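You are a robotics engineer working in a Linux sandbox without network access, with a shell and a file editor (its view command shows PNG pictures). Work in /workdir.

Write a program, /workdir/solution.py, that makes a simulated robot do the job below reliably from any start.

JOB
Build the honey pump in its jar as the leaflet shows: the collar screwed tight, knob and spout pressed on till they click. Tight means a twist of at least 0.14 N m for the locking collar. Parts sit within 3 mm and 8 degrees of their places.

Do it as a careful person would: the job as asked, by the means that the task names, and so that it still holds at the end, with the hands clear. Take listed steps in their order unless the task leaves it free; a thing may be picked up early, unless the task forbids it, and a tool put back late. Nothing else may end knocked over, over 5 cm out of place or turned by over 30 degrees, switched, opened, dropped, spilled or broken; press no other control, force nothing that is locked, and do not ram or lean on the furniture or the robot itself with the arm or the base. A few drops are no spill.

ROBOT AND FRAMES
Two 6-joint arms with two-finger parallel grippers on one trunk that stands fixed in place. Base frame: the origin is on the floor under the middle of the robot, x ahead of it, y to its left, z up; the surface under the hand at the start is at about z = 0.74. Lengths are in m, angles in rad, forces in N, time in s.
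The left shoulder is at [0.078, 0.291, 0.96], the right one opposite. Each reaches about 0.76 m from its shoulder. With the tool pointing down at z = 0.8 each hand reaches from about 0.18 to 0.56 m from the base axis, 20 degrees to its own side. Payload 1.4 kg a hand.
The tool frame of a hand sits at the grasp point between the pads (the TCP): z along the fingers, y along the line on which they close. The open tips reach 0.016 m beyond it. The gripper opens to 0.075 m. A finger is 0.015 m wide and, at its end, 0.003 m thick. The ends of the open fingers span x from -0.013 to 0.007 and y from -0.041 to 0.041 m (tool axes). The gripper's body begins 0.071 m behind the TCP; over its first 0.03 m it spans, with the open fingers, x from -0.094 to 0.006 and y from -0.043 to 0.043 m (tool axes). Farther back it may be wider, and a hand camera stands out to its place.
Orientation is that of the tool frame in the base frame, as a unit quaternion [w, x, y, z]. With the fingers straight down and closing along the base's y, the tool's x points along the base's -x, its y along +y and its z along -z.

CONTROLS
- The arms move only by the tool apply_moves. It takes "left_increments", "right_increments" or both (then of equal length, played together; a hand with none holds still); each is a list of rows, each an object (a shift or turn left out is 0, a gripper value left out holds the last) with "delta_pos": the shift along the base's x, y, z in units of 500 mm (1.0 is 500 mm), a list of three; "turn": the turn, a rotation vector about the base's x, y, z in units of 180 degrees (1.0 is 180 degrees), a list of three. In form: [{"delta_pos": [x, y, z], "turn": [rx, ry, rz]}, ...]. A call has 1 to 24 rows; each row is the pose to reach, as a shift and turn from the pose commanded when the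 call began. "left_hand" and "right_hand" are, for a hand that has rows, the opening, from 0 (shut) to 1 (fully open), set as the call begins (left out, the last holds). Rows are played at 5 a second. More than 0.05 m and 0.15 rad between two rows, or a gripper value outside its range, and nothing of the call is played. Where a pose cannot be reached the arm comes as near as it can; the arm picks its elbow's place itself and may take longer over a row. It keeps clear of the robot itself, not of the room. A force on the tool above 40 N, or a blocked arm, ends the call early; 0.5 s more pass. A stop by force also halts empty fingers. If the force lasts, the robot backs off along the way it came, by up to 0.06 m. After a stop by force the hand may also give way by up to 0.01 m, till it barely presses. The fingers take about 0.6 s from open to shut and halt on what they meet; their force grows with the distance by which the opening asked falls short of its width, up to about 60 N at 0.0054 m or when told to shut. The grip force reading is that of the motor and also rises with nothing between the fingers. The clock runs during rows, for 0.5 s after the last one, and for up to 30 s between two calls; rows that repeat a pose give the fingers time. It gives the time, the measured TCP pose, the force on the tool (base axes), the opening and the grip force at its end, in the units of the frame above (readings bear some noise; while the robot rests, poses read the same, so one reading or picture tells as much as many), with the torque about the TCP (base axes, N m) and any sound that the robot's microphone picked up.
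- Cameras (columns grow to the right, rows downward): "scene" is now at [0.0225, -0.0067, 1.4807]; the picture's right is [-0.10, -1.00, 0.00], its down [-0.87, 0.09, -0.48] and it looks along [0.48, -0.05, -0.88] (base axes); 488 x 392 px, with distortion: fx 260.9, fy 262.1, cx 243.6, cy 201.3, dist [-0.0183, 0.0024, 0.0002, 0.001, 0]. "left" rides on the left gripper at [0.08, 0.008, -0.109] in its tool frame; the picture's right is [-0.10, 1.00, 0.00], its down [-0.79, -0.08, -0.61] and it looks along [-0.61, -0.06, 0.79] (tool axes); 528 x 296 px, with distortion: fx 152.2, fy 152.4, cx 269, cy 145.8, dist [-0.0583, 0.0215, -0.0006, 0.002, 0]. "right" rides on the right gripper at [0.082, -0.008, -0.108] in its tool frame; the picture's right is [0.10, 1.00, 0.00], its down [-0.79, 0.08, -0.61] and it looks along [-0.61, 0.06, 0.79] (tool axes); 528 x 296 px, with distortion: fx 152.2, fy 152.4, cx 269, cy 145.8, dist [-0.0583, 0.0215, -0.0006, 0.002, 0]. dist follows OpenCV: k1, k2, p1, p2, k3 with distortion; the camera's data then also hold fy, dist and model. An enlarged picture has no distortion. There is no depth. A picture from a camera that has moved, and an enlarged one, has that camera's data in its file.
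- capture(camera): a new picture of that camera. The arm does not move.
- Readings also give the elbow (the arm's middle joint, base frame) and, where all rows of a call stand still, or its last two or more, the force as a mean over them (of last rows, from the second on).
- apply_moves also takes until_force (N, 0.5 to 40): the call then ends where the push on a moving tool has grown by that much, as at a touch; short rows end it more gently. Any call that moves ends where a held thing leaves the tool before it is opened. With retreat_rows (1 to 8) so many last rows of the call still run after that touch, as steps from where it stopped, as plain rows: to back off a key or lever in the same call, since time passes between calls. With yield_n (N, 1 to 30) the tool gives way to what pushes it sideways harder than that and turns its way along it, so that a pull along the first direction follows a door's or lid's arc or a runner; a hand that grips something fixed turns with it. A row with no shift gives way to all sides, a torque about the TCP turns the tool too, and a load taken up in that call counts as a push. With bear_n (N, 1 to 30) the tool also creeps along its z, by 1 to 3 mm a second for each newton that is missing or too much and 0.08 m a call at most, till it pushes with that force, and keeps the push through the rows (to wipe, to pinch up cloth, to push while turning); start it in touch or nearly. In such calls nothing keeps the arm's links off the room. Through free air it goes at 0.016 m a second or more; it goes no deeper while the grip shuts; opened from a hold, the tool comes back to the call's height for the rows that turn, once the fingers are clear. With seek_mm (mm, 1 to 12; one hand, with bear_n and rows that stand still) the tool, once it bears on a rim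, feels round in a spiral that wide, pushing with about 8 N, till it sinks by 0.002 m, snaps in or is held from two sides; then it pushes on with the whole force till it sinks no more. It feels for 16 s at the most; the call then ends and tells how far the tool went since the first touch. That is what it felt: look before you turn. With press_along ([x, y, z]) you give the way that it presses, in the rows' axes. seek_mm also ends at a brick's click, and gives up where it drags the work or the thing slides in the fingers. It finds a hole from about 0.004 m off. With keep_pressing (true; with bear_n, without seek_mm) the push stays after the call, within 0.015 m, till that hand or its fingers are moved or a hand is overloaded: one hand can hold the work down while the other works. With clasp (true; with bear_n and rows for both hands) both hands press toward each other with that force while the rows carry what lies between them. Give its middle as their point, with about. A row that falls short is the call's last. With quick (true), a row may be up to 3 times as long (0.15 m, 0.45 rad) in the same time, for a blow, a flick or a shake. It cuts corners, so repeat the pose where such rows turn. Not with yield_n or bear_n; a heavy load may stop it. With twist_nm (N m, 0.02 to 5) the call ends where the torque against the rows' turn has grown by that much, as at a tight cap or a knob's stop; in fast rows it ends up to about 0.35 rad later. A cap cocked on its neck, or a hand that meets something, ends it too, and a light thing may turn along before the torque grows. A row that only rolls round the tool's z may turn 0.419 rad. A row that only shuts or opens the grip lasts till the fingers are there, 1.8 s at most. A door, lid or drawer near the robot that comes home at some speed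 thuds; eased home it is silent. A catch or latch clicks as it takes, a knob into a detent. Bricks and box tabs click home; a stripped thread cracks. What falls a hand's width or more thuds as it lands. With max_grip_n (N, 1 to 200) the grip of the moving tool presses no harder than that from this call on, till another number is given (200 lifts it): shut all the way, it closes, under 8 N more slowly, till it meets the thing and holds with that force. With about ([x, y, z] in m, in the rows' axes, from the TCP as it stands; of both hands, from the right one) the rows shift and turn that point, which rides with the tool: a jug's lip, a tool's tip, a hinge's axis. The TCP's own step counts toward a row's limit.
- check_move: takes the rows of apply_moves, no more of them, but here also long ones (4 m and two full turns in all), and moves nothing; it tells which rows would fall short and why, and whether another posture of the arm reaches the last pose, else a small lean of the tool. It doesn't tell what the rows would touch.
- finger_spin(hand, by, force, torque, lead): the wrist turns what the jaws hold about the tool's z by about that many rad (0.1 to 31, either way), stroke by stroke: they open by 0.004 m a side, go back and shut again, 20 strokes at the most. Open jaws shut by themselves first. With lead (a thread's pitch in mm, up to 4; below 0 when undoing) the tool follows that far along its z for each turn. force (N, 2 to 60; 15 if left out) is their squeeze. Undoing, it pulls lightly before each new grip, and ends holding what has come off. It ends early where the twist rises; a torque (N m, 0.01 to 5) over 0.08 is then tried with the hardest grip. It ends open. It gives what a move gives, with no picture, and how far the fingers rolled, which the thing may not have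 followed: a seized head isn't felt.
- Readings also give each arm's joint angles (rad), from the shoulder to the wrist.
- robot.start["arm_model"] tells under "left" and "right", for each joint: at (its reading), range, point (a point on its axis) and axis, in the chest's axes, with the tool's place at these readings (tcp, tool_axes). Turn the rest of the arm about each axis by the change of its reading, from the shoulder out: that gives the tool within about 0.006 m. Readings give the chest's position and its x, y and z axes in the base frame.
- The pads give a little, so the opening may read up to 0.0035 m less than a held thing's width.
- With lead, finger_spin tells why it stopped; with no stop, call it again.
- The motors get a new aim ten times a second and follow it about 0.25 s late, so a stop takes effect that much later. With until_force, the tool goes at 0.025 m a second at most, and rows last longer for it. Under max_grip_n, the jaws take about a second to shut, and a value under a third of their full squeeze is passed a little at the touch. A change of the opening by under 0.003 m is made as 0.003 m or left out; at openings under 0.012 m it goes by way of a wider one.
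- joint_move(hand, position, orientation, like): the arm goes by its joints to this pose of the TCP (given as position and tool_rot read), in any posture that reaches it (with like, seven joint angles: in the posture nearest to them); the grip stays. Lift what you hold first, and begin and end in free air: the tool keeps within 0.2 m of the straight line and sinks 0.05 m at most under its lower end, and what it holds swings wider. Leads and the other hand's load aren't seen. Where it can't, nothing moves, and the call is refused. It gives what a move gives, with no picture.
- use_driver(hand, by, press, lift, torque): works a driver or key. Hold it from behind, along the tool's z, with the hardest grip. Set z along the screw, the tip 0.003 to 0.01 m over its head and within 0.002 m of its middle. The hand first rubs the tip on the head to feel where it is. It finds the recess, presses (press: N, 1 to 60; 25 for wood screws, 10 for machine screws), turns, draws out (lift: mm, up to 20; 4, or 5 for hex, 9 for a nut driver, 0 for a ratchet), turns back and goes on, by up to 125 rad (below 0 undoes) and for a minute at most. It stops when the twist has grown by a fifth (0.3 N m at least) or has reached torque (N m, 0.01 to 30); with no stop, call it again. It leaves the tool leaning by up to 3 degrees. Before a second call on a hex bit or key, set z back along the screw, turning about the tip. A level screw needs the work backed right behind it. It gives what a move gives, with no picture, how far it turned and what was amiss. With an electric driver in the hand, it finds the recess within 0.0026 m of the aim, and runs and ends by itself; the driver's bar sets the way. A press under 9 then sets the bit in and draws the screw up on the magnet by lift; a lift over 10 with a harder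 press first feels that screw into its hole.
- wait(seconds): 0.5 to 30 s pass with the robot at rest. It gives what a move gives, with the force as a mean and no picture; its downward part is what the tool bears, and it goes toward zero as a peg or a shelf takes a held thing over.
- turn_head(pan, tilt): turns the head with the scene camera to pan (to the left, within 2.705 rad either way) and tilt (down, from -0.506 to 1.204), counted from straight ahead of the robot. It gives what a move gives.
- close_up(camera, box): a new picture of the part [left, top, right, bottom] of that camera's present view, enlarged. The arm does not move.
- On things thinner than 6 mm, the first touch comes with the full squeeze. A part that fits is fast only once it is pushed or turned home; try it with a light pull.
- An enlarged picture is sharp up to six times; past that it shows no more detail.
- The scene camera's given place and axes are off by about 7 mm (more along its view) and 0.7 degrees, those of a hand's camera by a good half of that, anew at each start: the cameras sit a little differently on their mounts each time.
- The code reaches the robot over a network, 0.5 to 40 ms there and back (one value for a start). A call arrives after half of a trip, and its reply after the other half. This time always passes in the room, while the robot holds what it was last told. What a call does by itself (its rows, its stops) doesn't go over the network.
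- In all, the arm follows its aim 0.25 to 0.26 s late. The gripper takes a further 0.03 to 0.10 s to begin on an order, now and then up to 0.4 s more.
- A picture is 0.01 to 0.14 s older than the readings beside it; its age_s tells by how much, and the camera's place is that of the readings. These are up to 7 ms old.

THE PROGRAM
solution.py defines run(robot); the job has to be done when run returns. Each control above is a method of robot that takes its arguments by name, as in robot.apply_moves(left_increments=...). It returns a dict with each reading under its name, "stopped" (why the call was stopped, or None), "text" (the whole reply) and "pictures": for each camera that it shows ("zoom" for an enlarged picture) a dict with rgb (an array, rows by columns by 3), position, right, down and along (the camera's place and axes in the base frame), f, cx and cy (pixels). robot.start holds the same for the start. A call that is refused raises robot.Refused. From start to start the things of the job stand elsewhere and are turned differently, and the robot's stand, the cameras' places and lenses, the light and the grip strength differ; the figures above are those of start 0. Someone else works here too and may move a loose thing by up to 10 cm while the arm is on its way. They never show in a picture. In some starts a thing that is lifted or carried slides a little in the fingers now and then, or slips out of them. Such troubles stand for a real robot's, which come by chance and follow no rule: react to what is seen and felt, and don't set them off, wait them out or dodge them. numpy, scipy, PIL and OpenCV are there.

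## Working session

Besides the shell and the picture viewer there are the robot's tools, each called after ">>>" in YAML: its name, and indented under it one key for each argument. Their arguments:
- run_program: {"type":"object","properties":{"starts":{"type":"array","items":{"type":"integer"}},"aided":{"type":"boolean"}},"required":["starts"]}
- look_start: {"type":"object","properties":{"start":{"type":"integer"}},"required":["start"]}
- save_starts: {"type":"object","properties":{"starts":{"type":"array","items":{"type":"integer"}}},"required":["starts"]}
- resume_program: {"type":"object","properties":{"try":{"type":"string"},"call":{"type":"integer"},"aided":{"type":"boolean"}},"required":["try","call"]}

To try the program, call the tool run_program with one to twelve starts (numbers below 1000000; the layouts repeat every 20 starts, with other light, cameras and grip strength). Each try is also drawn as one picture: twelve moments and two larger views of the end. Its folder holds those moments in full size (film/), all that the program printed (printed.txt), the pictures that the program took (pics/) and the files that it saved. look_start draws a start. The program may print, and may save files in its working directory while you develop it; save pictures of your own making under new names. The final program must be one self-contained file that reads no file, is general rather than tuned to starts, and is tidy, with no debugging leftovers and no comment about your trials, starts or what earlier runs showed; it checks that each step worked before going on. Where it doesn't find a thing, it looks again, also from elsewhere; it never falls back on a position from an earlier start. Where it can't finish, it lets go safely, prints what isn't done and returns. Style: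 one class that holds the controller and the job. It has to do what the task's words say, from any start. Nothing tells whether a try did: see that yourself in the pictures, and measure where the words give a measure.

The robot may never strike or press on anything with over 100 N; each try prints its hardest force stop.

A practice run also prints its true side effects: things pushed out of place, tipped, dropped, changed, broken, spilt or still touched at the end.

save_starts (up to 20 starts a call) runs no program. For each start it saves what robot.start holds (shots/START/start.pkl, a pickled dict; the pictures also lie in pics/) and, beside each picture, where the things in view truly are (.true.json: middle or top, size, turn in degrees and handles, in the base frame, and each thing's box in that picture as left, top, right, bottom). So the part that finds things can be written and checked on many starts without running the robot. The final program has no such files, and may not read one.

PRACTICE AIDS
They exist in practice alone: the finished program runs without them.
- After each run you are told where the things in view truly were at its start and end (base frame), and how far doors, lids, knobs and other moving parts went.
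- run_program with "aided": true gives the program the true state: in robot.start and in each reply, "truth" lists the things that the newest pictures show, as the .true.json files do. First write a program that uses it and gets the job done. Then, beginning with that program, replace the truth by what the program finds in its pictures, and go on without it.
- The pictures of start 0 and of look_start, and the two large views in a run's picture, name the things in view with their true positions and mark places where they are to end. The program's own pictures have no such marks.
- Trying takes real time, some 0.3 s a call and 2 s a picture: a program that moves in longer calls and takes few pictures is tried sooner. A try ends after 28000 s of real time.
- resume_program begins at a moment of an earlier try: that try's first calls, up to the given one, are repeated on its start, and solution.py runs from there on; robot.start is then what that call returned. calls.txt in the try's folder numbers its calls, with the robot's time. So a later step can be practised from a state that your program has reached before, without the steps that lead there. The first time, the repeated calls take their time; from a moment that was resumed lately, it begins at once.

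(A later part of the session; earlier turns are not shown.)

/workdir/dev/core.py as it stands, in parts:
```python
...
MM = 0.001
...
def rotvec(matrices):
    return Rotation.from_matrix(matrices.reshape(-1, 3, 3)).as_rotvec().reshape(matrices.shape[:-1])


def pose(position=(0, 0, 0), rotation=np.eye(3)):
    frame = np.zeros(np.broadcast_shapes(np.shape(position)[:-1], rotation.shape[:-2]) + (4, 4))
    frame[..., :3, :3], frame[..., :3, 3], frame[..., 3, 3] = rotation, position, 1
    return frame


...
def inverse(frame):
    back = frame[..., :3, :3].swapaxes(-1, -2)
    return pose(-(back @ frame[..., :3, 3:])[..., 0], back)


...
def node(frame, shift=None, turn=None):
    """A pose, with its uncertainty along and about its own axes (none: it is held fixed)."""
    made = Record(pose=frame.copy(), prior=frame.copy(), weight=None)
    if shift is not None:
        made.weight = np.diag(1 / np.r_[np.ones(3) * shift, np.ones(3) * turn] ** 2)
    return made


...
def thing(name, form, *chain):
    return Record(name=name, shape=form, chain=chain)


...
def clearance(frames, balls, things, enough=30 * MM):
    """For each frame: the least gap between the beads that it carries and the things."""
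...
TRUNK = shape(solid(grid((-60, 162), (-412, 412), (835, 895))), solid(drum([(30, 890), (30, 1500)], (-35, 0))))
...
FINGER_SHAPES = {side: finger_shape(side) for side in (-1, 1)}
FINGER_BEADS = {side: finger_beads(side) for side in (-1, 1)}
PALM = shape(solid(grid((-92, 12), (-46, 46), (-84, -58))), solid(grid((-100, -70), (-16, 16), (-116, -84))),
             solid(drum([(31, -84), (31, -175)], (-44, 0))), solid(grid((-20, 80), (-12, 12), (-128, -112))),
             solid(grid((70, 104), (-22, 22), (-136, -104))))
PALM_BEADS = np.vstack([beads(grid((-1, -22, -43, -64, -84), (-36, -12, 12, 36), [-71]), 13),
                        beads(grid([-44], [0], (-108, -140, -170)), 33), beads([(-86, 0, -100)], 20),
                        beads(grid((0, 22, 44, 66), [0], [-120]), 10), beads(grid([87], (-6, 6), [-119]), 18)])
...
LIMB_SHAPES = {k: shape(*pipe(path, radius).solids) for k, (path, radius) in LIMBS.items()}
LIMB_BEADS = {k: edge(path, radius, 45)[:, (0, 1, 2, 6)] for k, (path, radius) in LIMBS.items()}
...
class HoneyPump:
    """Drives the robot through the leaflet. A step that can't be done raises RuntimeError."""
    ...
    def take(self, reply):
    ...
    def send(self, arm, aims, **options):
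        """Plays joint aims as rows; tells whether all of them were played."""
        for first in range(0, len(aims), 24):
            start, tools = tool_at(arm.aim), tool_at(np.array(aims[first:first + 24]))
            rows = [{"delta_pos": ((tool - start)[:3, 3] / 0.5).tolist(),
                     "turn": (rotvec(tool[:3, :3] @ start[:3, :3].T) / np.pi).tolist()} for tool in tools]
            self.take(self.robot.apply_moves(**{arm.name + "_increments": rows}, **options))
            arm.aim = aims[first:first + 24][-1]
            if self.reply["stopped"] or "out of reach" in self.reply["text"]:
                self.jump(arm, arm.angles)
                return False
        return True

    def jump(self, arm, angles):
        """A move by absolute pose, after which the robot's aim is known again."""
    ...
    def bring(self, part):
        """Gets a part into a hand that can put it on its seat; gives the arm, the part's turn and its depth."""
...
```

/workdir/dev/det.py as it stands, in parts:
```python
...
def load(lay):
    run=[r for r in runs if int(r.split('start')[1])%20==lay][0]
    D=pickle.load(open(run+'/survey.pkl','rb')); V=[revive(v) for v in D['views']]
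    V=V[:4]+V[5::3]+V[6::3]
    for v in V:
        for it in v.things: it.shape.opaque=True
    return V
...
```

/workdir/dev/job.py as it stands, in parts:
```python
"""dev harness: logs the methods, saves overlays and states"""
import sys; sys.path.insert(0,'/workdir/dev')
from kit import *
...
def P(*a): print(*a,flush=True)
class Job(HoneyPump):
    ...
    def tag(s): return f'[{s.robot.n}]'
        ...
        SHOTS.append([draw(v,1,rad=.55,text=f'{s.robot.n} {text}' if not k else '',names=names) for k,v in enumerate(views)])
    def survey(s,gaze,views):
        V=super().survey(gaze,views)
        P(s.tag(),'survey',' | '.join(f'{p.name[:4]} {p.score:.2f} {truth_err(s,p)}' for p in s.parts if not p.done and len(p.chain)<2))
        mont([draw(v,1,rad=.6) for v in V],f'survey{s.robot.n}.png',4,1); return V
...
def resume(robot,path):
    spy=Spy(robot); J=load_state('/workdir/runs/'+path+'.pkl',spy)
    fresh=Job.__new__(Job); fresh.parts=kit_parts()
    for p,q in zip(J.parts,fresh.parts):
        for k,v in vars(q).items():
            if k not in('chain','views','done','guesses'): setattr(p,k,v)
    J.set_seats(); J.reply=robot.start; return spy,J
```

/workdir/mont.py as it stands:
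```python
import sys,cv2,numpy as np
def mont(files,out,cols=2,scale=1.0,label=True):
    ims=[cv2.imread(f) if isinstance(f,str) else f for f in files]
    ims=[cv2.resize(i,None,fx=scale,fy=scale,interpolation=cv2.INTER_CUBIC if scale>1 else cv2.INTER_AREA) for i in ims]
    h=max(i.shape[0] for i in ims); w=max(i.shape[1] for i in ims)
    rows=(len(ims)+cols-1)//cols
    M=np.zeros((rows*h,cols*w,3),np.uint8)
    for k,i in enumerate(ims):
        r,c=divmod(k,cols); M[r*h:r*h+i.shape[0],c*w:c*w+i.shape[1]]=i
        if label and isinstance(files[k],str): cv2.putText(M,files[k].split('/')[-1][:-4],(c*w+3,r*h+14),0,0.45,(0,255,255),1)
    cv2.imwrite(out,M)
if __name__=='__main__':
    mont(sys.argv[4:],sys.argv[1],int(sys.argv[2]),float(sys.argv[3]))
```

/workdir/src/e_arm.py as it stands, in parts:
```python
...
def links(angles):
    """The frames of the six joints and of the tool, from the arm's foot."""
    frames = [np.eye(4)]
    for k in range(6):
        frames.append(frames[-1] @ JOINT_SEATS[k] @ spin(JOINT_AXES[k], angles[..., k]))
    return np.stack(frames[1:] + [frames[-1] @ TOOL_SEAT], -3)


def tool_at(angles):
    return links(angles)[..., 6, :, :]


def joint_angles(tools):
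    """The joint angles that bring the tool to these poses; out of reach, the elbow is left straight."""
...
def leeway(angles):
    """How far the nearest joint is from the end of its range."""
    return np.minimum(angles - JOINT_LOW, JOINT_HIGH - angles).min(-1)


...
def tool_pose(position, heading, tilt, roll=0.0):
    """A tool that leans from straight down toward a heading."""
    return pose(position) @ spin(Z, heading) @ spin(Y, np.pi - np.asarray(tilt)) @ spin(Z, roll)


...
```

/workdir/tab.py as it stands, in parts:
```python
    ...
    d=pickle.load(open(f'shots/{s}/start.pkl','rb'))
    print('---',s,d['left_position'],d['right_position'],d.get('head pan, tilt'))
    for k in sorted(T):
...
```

View /workdir/runs/024_start3/film.png

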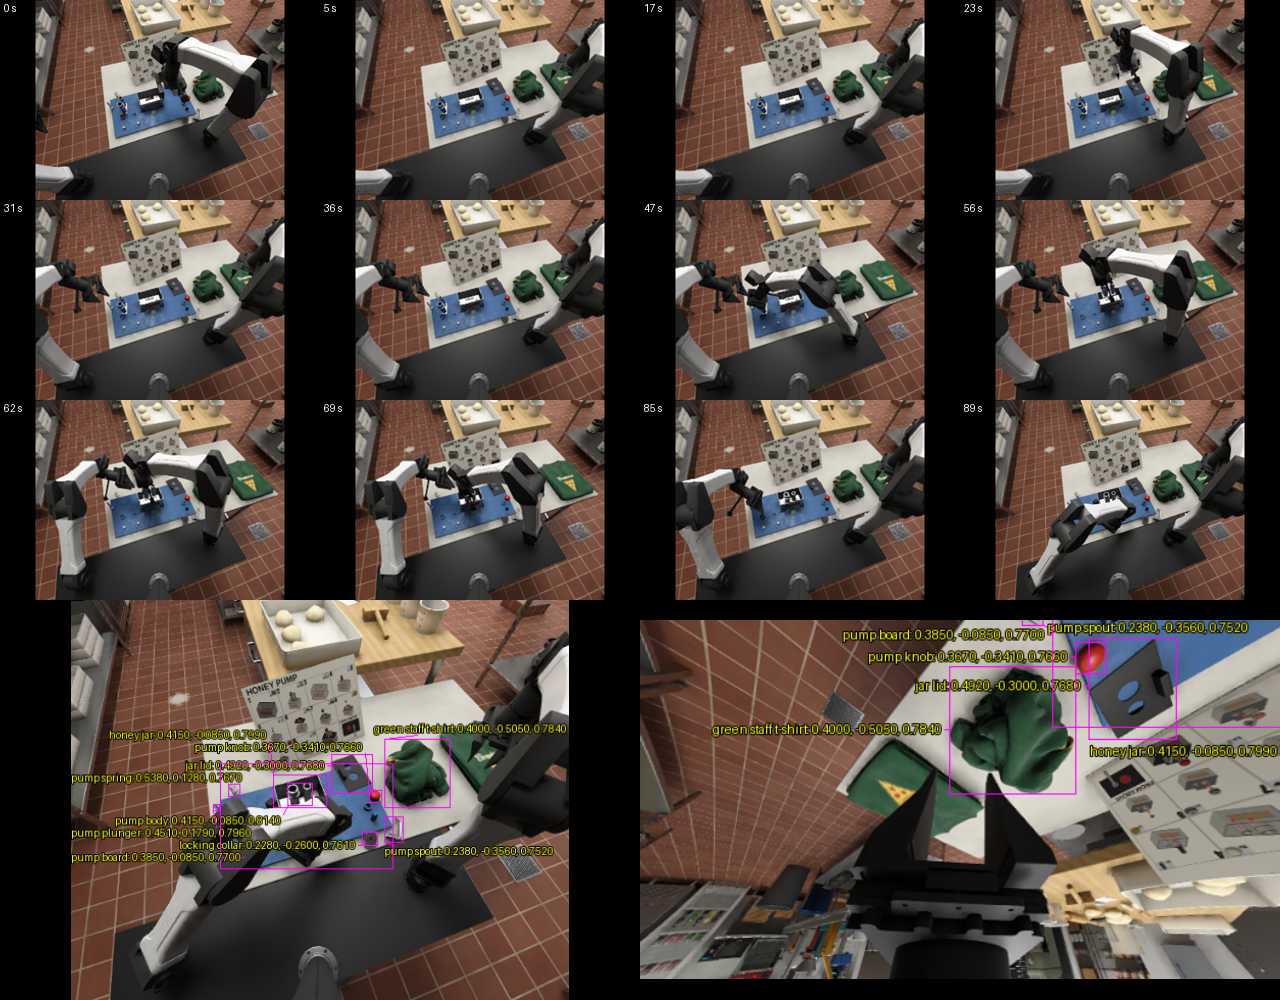

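View /workdir/runs/024_start3/shots0.png

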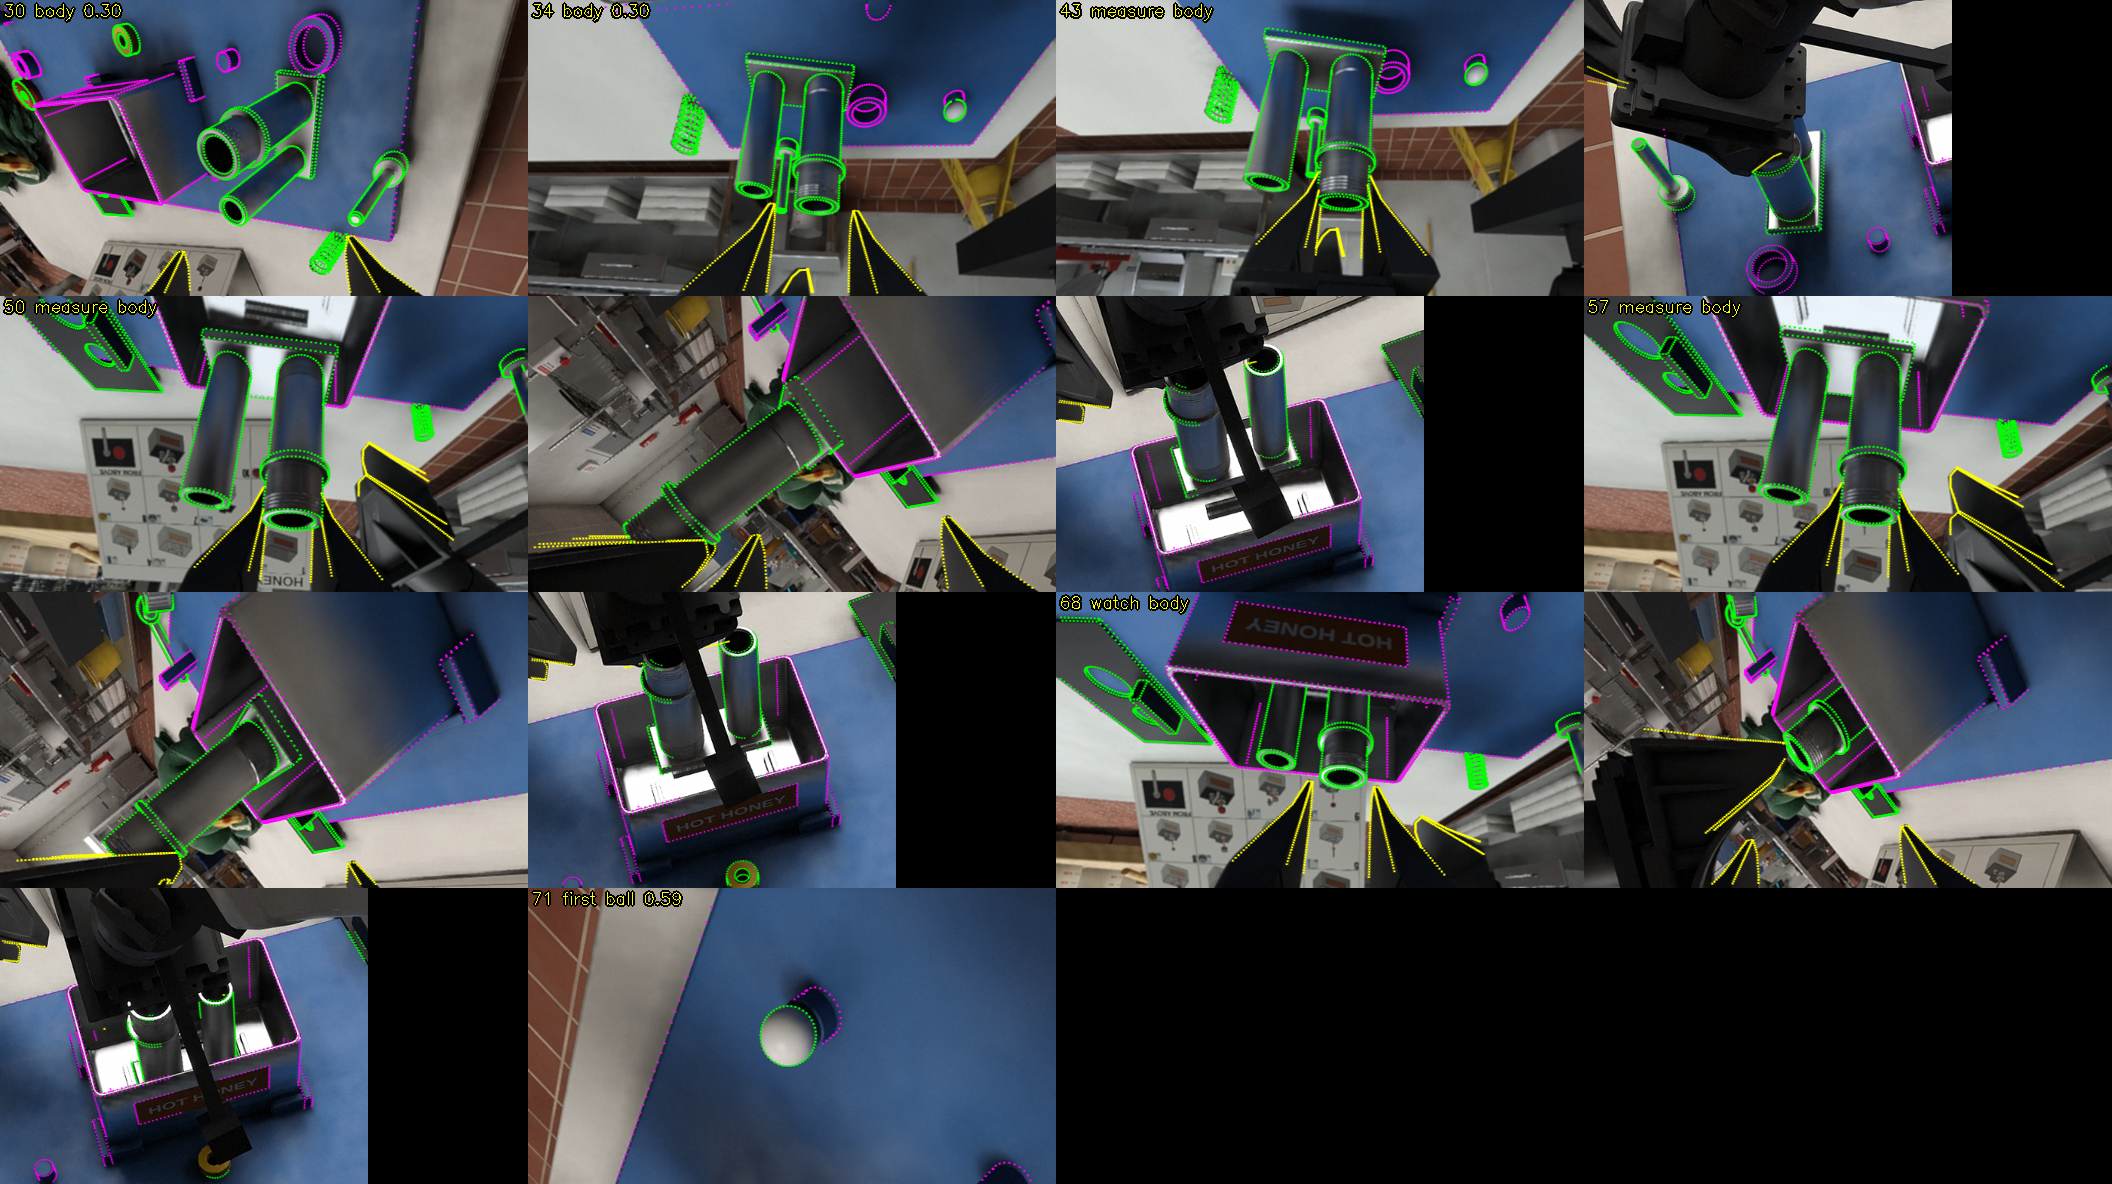

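```bash
cd /workdir && cp solution.py dev/steps_run.py && cat > solution.py <<'EOF'
import sys; sys.path.insert(0,'/workdir/dev')
from job import *
def run(robot):
    ims=[]
    def pic(t,r):
        a=robot.close_up(camera='right',box=[180,90,360,230])['pictures']['zoom']['rgb'][:,:,::-1].copy()
        cv2.putText(a,f"{t} w{r['right_width']*1000:.1f}",(3,16),0,.55,(0,255,255),1); ims.append(a); print(t,r['right_width'],r['right_position'],r['right_wrist_force'])
    z={"delta_pos":[0,0,0]}
    pic('open',robot.start)
    for f in 8,20,40,60:
        r=robot.apply_moves(right_increments=[z]*3,right_hand=0,max_grip_n=f); pic(f'{f}N',r)
    print(r['text'])
    for k in range(3):
        r=robot.apply_moves(right_increments=[{"delta_pos":[0,0,.01*(j+1)]} for j in range(4)]); pic('lift',r)
    mont(ims,'a.png',4,1)
EOF
```

```text
(no output)
```

>>> resume_program:
  try: "024_start3"
  call: 38

```text
start 3: the program ran to its end; ended at 57 s after 15 calls; force stops 0; side effects: hp body is still touched; picture: runs/025_start3/film.png
truly, at the start (base frame, m): pump body middle [0.421, 0.097, 0.81], turned -10.0 degrees; valve ball middle [0.29, 0.12, 0.768], turned -90.0 degrees; valve ball middle [0.29, 0.03, 0.768], turned -90.0 degrees; pump spring middle [0.538, 0.128, 0.767], turned -32.0 degrees; pump plunger middle [0.451, 0.179, 0.796], turned -64.0 degrees; jar lid middle [0.492, -0.3, 0.768], turned 6.0 degrees; portion ring middle [0.336, -0.082, 0.759], turned -25.0 degrees; locking collar middle [0.228, -0.26, 0.761], turned -5.0 degrees; pump knob middle [0.367, -0.341, 0.766], turned 110.0 degrees; pump spout middle [0.238, -0.356, 0.752], turned -119.0 degrees; honey jar middle [0.415, -0.085, 0.799], turned -90.0 degrees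; pump board middle [0.385, -0.085, 0.77], turned -90.0 degrees; green staff t-shirt middle [0.4, -0.505, 0.784], its own corners (two of the hem, then the upper outer ends) [[0.304, -0.523, 0.742], [0.415, -0.489, 0.741], [0.306, -0.603, 0.749], [0.324, -0.443, 0.741]], the middle of its top edge [0.506, -0.535, 0.746], 12% lying open
truly, at the end (base frame, m): pump body middle [0.409, 0.079, 0.829], turned -9.0 degrees; valve ball middle [0.29, 0.12, 0.768], turned -90.0 degrees; pump spring middle [0.538, 0.128, 0.767], turned -32.0 degrees; pump plunger middle [0.451, 0.179, 0.796], turned -64.0 degrees; portion ring middle [0.336, -0.082, 0.759], turned -25.0 degrees; locking collar middle [0.228, -0.26, 0.761], turned -5.0 degrees; honey jar middle [0.415, -0.085, 0.799], turned -90.0 degrees; pump board middle [0.385, -0.085, 0.77], turned -90.0 degrees; pump leaflet middle [0.72, -0.209, 0.873], turned -80.0 degrees
open 0.046 [0.4033, 0.0969, 0.8556] [-1.8, -1.7, 0.1]
8N 0.0319 [0.4054, 0.0986, 0.857] [-0.3, -0.3, -0.5]
20N 0.0319 [0.4054, 0.0986, 0.857] [-1.5, -1.3, 2.1]
40N 0.0317 [0.4054, 0.0986, 0.857] [-1.7, -1.3, 0.1]
60N 0.0317 [0.4054, 0.0986, 0.857] [-1.0, -1.7, 1.4]
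time_s: 53.1
left_position: [0.4217, 0.1678, 0.9243]
left_tool_rot: [0.084, 0.079, 0.958, -0.263]
left_wrist_force: [0.6, 0.0, 0.3]
left_mean force: [0.02, 0.43, 0.6]
left_ft_torque: [0.0, 0.04, 0.03]
left_width: 0.075
left_grasp_force: 0.0
left_joint angles: [0.131, 0.414, 0.0, 1.62, 0.892, 1.051, 0.026]
left_elbow: [0.185, 0.283, 1.202]
right_position: [0.4054, 0.0986, 0.857]
right_tool_rot: [0.24, -0.622, 0.716, 0.205]
right_wrist_force: [-1.0, -1.7, 1.4]
right_mean force: [-1.08, -1.23, 1.33]
right_ft_torque: [0.0, -0.05, 0.0]
right_width: 0.0317
right_grasp_force: 59.2
right_joint angles: [0.784, 0.73, 0.0, 1.393, 0.48, 1.204, -0.545]
right_elbow: [0.1992, -0.162, 1.1569]
right joints allow a turn about the tool's z of: [2.618, -1.396]
chest position: [-0.0001, 0.0001, 0.9599]
chest axes: [[1.0, 0.0, 0.0], [0.0, 1.0, 0.0], [0.0, 0.0, 1.0]]
head pan, tilt: [-0.311, 1.07]
lift 0.0317 [0.4025, 0.0938, 0.8592] [-1.9, -1.3, -3.4]
lift 0.0317 [0.3968, 0.0876, 0.8659] [-0.6, -0.5, -4.2]
lift 0.0317 [0.3966, 0.0871, 0.8782] [0.1, 0.2, -4.4]
```

View /workdir/runs/025_start3/a.png

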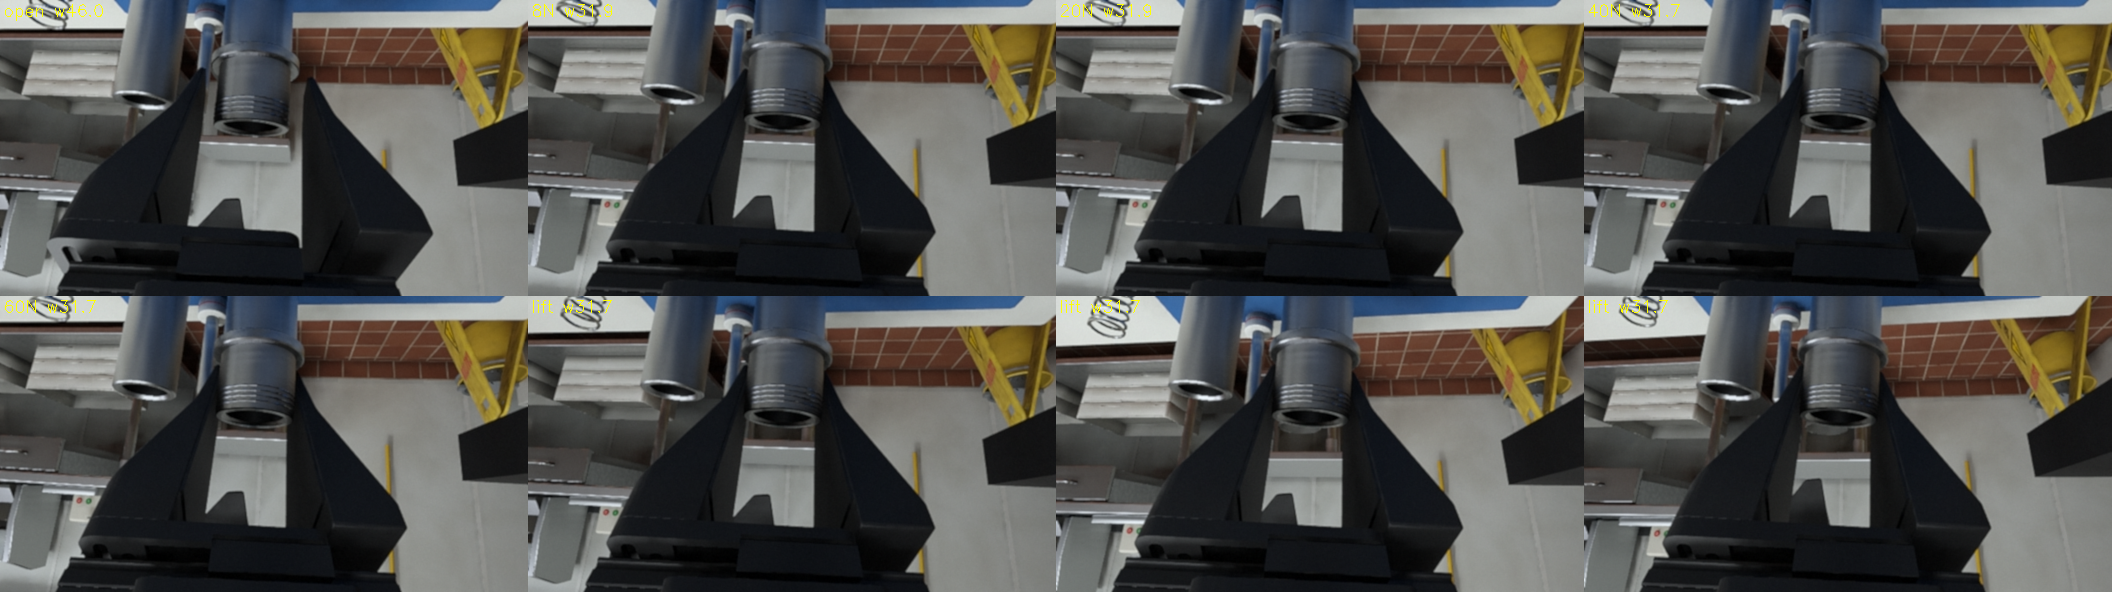

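```bash
cd /workdir
python3 - <<'EOF'
p='dev/job.py'; s=open(p).read()
s=s.replace('''    def survey(s,gaze,views):''','''    def take(s,reply):
        super().take(reply)
        extra=[l for l in reply['text'].split('\\n') if not l.startswith(('time_s','left_','right_','chest','head pan','left joints','right joints'))]
        if extra or reply['stopped']: P(s.tag(),'!!',reply['stopped'],extra,[a.angles.round(2) for a in s.arms] if reply['stopped'] or 'reach' in reply['text'] else '')
    def survey(s,gaze,views):''')
open(p,'w').write(s)
EOF
cat > solution.py <<'EOF'
import sys; sys.path.insert(0,'/workdir/dev')
from job import *
def run(robot):
    spy,J=resume(robot,'024_start3/body'); J.verbose=2
    try: J.bring(J.parts[1])
    except Exception as e: print(e)
    arm=J.arms[0]; print('aim',arm.aim,'angles',arm.angles); r=J.reply
    for k in range(2):
        r=robot.apply_moves(left_increments=[{"delta_pos":[0,0,0.02*k]}]); print(r['left_position'],r['stopped'],r['text'][-300:] if k else '')
    print(spy.tape[-1][1]['left_increments'][-1],len(spy.tape[-1][1]['left_increments']),spy.tape[-1][2]['left_position'],(arm.shoulder@tool_at(arm.aim))[:3,3])
EOF
```

```text
(no output)
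```

>>> resume_program:
  try: "024_start3"
  call: 68

```text
start 3: the program crashed; ended at 90 s after 14 calls; force stops 0; side effects: none; picture: runs/026_start3/film.png
truly, at the start (base frame, m): pump body middle [0.421, 0.097, 0.81], turned -10.0 degrees; valve ball middle [0.29, 0.12, 0.768], turned -90.0 degrees; valve ball middle [0.29, 0.03, 0.768], turned -90.0 degrees; pump spring middle [0.538, 0.128, 0.767], turned -32.0 degrees; pump plunger middle [0.451, 0.179, 0.796], turned -64.0 degrees; jar lid middle [0.492, -0.3, 0.768], turned 6.0 degrees; portion ring middle [0.336, -0.082, 0.759], turned -25.0 degrees; locking collar middle [0.228, -0.26, 0.761], turned -5.0 degrees; pump knob middle [0.367, -0.341, 0.766], turned 110.0 degrees; pump spout middle [0.238, -0.356, 0.752], turned -119.0 degrees; honey jar middle [0.415, -0.085, 0.799], turned -90.0 degrees; pump board middle [0.385, -0.085, 0.77], turned -90.0 degrees; green staff t-shirt middle [0.4, -0.505, 0.784], its own corners (two of the hem, then the upper outer ends) [[0.304, -0.523, 0.742], [0.415, -0.489, 0.741], [0.306, -0.603, 0.749], [0.324, -0.443, 0.741]], the middle of its top edge [0.506, -0.535, 0.746], 12% lying open
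truly, at the end (base frame, m): pump body middle [0.415, -0.085, 0.814], turned -90.0 degrees; valve ball middle [0.29, 0.12, 0.768], turned -90.0 degrees; valve ball middle [0.29, 0.03, 0.768], turned -90.0 degrees; pump spring middle [0.538, 0.128, 0.767], turned -32.0 degrees; pump plunger middle [0.451, 0.179, 0.796], turned -64.0 degrees; portion ring middle [0.336, -0.082, 0.759], turned -25.0 degrees; locking collar middle [0.228, -0.26, 0.761], turned -5.0 degrees; pump knob middle [0.367, -0.341, 0.766], turned 110.0 degrees; pump spout middle [0.238, -0.356, 0.752], turned -119.0 degrees; pump board middle [0.385, -0.085, 0.77], turned -90.0 degrees; honey jar middle [0.415, -0.085, 0.799], turned -90.0 degrees
[71] confirm first ball left 0.55  [-0.3 -0.3  1.2  0.  -0.  -0. ]
[71] plan first ball right [3.47 0.72] w 16.0 tilt 23 head 75
[72]   fingers 30.0 -> 29.9  0N 
[75] confirm first ball right 0.57  [ 0.   0.1  0.1 -0.  -0.  -0. ]
[76]   glide [-0.5 -0.3  2.4] F [-1.1, -0.6, -0.4]  
[77] !! None ['right hand out of reach, approached as far as the arm can: row 2 (row 2: the arm would meet the other arm; short by 0.009 m and 0.0 rad)'] [array([-0.38,  0.63,  1.56,  1.1 , -0.67,  0.68]), array([ 0.91,  0.49,  1.95,  0.37,  0.17, -0.41])]
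[78]   glide [-2.6 -9.6 27.5] F [-0.3, 0.7, -0.6]  
[79] !! None ['right hand out of reach, approached as far as the arm can: row 1 (row 1: the arm would meet the other arm; short by 0.007 m and 0.017 rad)'] [array([-0.39,  0.63,  1.56,  1.1 , -0.67,  0.68]), array([ 0.91,  0.49,  1.95,  0.37,  0.17, -0.41])]
it found no way there; nothing moved
aim [-0.3877  0.6118  1.5684  1.1074 -0.6645  0.6794] angles [-0.3852  0.6304  1.5632  1.1034 -0.6722  0.6754]
[0.3456, 0.0957, 0.8658] None 
[0.3456, 0.0957, 0.8658] None t_joint angles: [0.911, 0.49, 0.0, 1.948, 0.374, 1.401, -0.415]
right_elbow: [0.148, -0.1859, 1.1929]
left joints allow a turn about the tool's z of: [0.0, -2.793]
chest position: [-0.0001, 0.0001, 0.9599]
chest axes: [[1.0, 0.0, 0.0], [0.0, 1.0, 0.0], [0.0, 0.0, 1.0]]
head pan, tilt: [-0.311, 1.07]
Traceback (most recent call last):
  File "solution.py", line 10, in run
    print(spy.tape[-1][1]['left_increments'][-1],len(spy.tape[-1][1]['left_increments']),spy.tape[-1][2]['left_position'],(arm.shoulder@tool_at(arm.aim))[:3,3])
          ~~~~~~~~~~~~~~~^^^^^^^^^^^^^^^^^^^
KeyError: 'left_increments'
```

```bash
cd /workdir && cat > solution.py <<'EOF'
import sys,re; sys.path.insert(0,'/workdir/dev')
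from job import *
def run(robot):
    J=HoneyPump(robot); rng=np.random.default_rng(int(os.getcwd().split('start')[-1])); L,R=J.arms; out=[]
    for a in J.arms: J.jump(a,a.rest)
    def probe(q):
        aims=np.linspace(L.aim,q,25)[1:]; s=tool_at(L.aim)
        rows=[{"delta_pos":((t-s)[:3,3]/.5).tolist(),"turn":(rotvec(t[:3,:3]@s[:3,:3].T)/np.pi).tolist()} for t in tool_at(aims)]
        try: txt=robot.check_move(left_increments=rows)['text']
        except robot.Refused as e: txt='REF '+str(e)
        out.append((aims,R.aim.copy(),txt))
    def sample(lo,hi):
        while True:
            t=tool_pose(rng.uniform(lo,hi),rng.uniform(-np.pi,np.pi),rng.uniform(0,1.4),rng.uniform(-1.5,1.5)); q=joint_angles(inverse(L.shoulder)@t)
            if leeway(q)>.03: return q
    for k in range(120): probe(sample((.18,-.3,.75),(.45,.5,1.0)))
    for k in range(4):
        J.jump(R,joint_angles(inverse(R.shoulder)@tool_pose((.42,-.05,.98),rng.uniform(0,1),rng.uniform(.6,1),rng.uniform(-.3,.3))))
        for j in range(35): probe(sample((.3,-.05,.85),(.55,.12,1.1)))
    pickle.dump(out,open('probe.pkl','wb')); print(out[0][2]); print([t for _,_,t in out if 'meet' in t][0])
EOF
```

```text
(no output)
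```

>>> run_program:
  starts: [3,23]

```text
start 3: the program ran to its end; ended at 13 s after 266 calls; force stops 0; side effects: none; picture: runs/027_start3/film.png
truly, at the start (base frame, m): pump body middle [0.421, 0.097, 0.81], turned -10.0 degrees; valve ball middle [0.29, 0.12, 0.768], turned -90.0 degrees; valve ball middle [0.29, 0.03, 0.768], turned -90.0 degrees; pump spring middle [0.538, 0.128, 0.767], turned -32.0 degrees; pump plunger middle [0.451, 0.179, 0.796], turned -64.0 degrees; jar lid middle [0.492, -0.3, 0.768], turned 6.0 degrees; portion ring middle [0.336, -0.082, 0.759], turned -25.0 degrees; locking collar middle [0.228, -0.26, 0.761], turned -5.0 degrees; pump knob middle [0.367, -0.341, 0.766], turned 110.0 degrees; pump spout middle [0.238, -0.356, 0.752], turned -119.0 degrees; honey jar middle [0.415, -0.085, 0.799], turned -90.0 degrees; pump board middle [0.385, -0.085, 0.77], turned -90.0 degrees; green staff t-shirt middle [0.4, -0.505, 0.784], its own corners (two of the hem, then the upper outer ends) [[0.304, -0.523, 0.742], [0.415, -0.489, 0.741], [0.306, -0.603, 0.749], [0.324, -0.443, 0.741]], the middle of its top edge [0.506, -0.535, 0.746], 12% lying open
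truly, at the end (base frame, m): pump body middle [0.421, 0.097, 0.81], turned -10.0 degrees; valve ball middle [0.29, 0.12, 0.768], turned -90.0 degrees; valve ball middle [0.29, 0.03, 0.768], turned -90.0 degrees; pump spring middle [0.538, 0.128, 0.767], turned -32.0 degrees; pump plunger middle [0.451, 0.179, 0.796], turned -64.0 degrees; jar lid middle [0.492, -0.3, 0.768], turned 6.0 degrees; portion ring middle [0.336, -0.082, 0.759], turned -25.0 degrees; locking collar middle [0.228, -0.26, 0.761], turned -5.0 degrees; pump knob middle [0.367, -0.341, 0.766], turned 110.0 degrees; pump spout middle [0.238, -0.356, 0.752], turned -119.0 degrees; honey jar middle [0.415, -0.085, 0.799], turned -90.0 degrees; pump board middle [0.385, -0.085, 0.77], turned -90.0 degrees; pump leaflet middle [0.72, -0.209, 0.873], turned -80.0 degrees
every row is in reach
left hand would fall short: row 24 (row 24: the arm would meet the robot's body; short by 0.012 m and 0.052 rad; no clear posture reaches the last pose from here; it does with the tool turned by [0.175, 0.122, -0.157] rad about the base axes)

start 23: the program ran to its end; ended at 16 s after 266 calls; force stops 0; side effects: none; picture: runs/027_start23/film.png
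truly, at the start (base frame, m): pump body middle [0.421, 0.097, 0.81], turned -10.0 degrees; valve ball middle [0.29, 0.12, 0.768], turned -90.0 degrees; valve ball middle [0.29, 0.03, 0.768], turned -90.0 degrees; pump spring middle [0.538, 0.128, 0.767], turned -32.0 degrees; pump plunger middle [0.451, 0.179, 0.796], turned -64.0 degrees; jar lid middle [0.492, -0.3, 0.768], turned 6.0 degrees; portion ring middle [0.336, -0.082, 0.759], turned -25.0 degrees; locking collar middle [0.228, -0.26, 0.761], turned -5.0 degrees; pump knob middle [0.367, -0.341, 0.766], turned 110.0 degrees; pump spout middle [0.238, -0.356, 0.752], turned -119.0 degrees; honey jar middle [0.415, -0.085, 0.799], turned -90.0 degrees; pump board middle [0.385, -0.085, 0.77], turned -90.0 degrees; green staff t-shirt middle [0.4, -0.505, 0.784], its own corners (two of the hem, then the upper outer ends) [[0.304, -0.523, 0.742], [0.415, -0.489, 0.741], [0.306, -0.603, 0.749], [0.324, -0.443, 0.741]], the middle of its top edge [0.506, -0.535, 0.746], 12% lying open
truly, at the end (base frame, m): pump body middle [0.421, 0.097, 0.81], turned -10.0 degrees; valve ball middle [0.29, 0.12, 0.768], turned -90.0 degrees; valve ball middle [0.29, 0.03, 0.768], turned -90.0 degrees; pump spring middle [0.538, 0.128, 0.767], turned -32.0 degrees; pump plunger middle [0.451, 0.179, 0.796], turned -64.0 degrees; jar lid middle [0.492, -0.3, 0.768], turned 6.0 degrees; portion ring middle [0.336, -0.082, 0.759], turned -25.0 degrees; locking collar middle [0.228, -0.26, 0.761], turned -5.0 degrees; pump knob middle [0.367, -0.341, 0.766], turned 110.0 degrees; pump spout middle [0.238, -0.356, 0.752], turned -119.0 degrees; honey jar middle [0.415, -0.085, 0.799], turned -90.0 degrees; pump board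 middle [0.385, -0.085, 0.77], turned -90.0 degrees; pump leaflet middle [0.72, -0.209, 0.873], turned -80.0 degrees
every row is in reach
left hand would fall short: row 22, 23, 24 (row 22: the arm would meet the robot's body; short by 0.011 m and 0.035 rad; no clear posture reaches the last pose from here)
```

```bash
cd /workdir && cat > /tmp/t2.py <<'EOF'
import sys,re; sys.path.insert(0,'/workdir/dev')
from kit import *
from collections import Counter
D=sum([pickle.load(open(f'runs/027_start{s}/probe.pkl','rb')) for s in (3,23)],[])
SL,SR=pose((.06,.3,.96)),pose((.06,-.3,.96))
def things(S,q):
    f=S@links(q); t=node(f[6])
    return [thing('f',FINGER_SHAPES[s],t,node(pose(s*.0375*Y))) for s in(-1,1)]+[thing('palm',PALM,t)]+[thing('limb',form,node(f[k])) for k,form in LIMB_SHAPES.items()]
def gap(q,T):
    f=SL@links(q); e=.15
    return np.array([min(clearance(f[6]@pose(s*.0375*Y),FINGER_BEADS[s],T,e) for s in(-1,1)),clearance(f[6],PALM_BEADS,T,e)]+[clearance(f[k],b,T,e) for k,b in LIMB_BEADS.items()])/MM
C=Counter(); rows={}
for aims,r,t in D:
    m=re.search(r'\(row (\d+): ([^;]*);',t); why=m.group(2) if m else t[:30]; C[why]+=1
    q=aims[int(m.group(1))-1] if m else aims[-1]
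    rows.setdefault(why,[]).append((gap(q,[thing('t',TRUNK)]),gap(q,things(SR,r)),q,(SL@tool_at(q))[:3,3]))
print(C)
for why,R in rows.items():
    a=np.array([x[0].min() for x in R]); b=np.array([x[1].min() for x in R])
    print(why,'trunk',np.percentile(a,[0,2,10,50,90,100]).round(),'arm',np.percentile(b,[0,2,10,50,90,100]).round())
    if 'body' in why or 'itself' in why:
        for x in sorted(R,key=lambda x:-x[0].min())[:6]: print('   ',x[0].round(),x[2].round(2),x[3].round(2))
    if 'other' in why:
        for x in sorted(R,key=lambda x:-x[1].min())[:10]: print('   ',x[1].round())
EOF
python3 /tmp/t2.py
```

```text
Counter({'every row is in reach': 388, 'the arm would meet the other arm': 89, "the arm would meet the robot's body": 23, 'joint 6 at its end (1 is at the shoulder)': 11, "the arm can't take that pose from this posture": 5, 'joint 4 at its end (1 is at the shoulder)': 4})
every row is in reach trunk [-44.  -5.  28.  43.  45.  45.] arm [-29. -19.  -2. 128. 150. 150.]
joint 4 at its end (1 is at the shoulder) trunk [35. 35. 37. 43. 44. 45.] arm [ 29.  31.  38. 103. 150. 150.]
joint 6 at its end (1 is at the shoulder) trunk [31. 31. 33. 42. 45. 45.] arm [ 43.  52.  88. 150. 150. 150.]
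the arm would meet the robot's body trunk [-44. -43. -39. -13.   1.  13.] arm [ 50.  63. 101. 150. 150. 150.]
    [ 13.  87.  41. 150. 150.] [-0.4  -0.65  2.47  1.3  -0.04  1.91] [0.19 0.28 0.93]
    [18.  4. 43. 61. 28.] [-0.93  0.45  2.47 -0.5  -0.49  1.19] [ 0.26 -0.04  0.78]
    [28.  9. 45. 94.  1.] [-0.67  0.16  2.67  0.32  0.74 -1.7 ] [0.27 0.24 0.78]
    [  1.  10.  45. 124.  29.] [-0.09  0.    2.64  0.61 -0.09  1.23] [0.21 0.31 0.8 ]
    [ -1.  47.  39. 113. 109.] [-0.87  0.76  1.67  0.8  -1.19  1.3 ] [ 0.2  -0.08  0.83]
    [48. -2. 39. 85.  2.] [-1.26  0.77  1.66  0.01  0.57 -0.51] [ 0.29 -0.18  0.8 ]
the arm can't take that pose from this posture trunk [32. 32. 32. 40. 43. 43.] arm [ 10.  12.  20. 150. 150. 150.]
the arm would meet the other arm trunk [35. 36. 38. 42. 44. 45.] arm [-43. -39. -33. -20. -10.  18.]
    [ 18.  36. 150. 150.  61.]
    [ 33.  16. 150.   3.   9.]
    [  3.   6. 150.  96.  15.]
    [104.  15. 150.  -0.   3.]
    [ 60.   2. 150.  21.  -5.]
    [  9.  -5. 150. 120.  21.]
    [ 90.   1. 150.   3.  -6.]
    [ 74.  -1. 150.  -5.  -8.]
    [ 41.  28. 150.  22. -10.]
    [ 80.  34. 150. 105. -10.]
```

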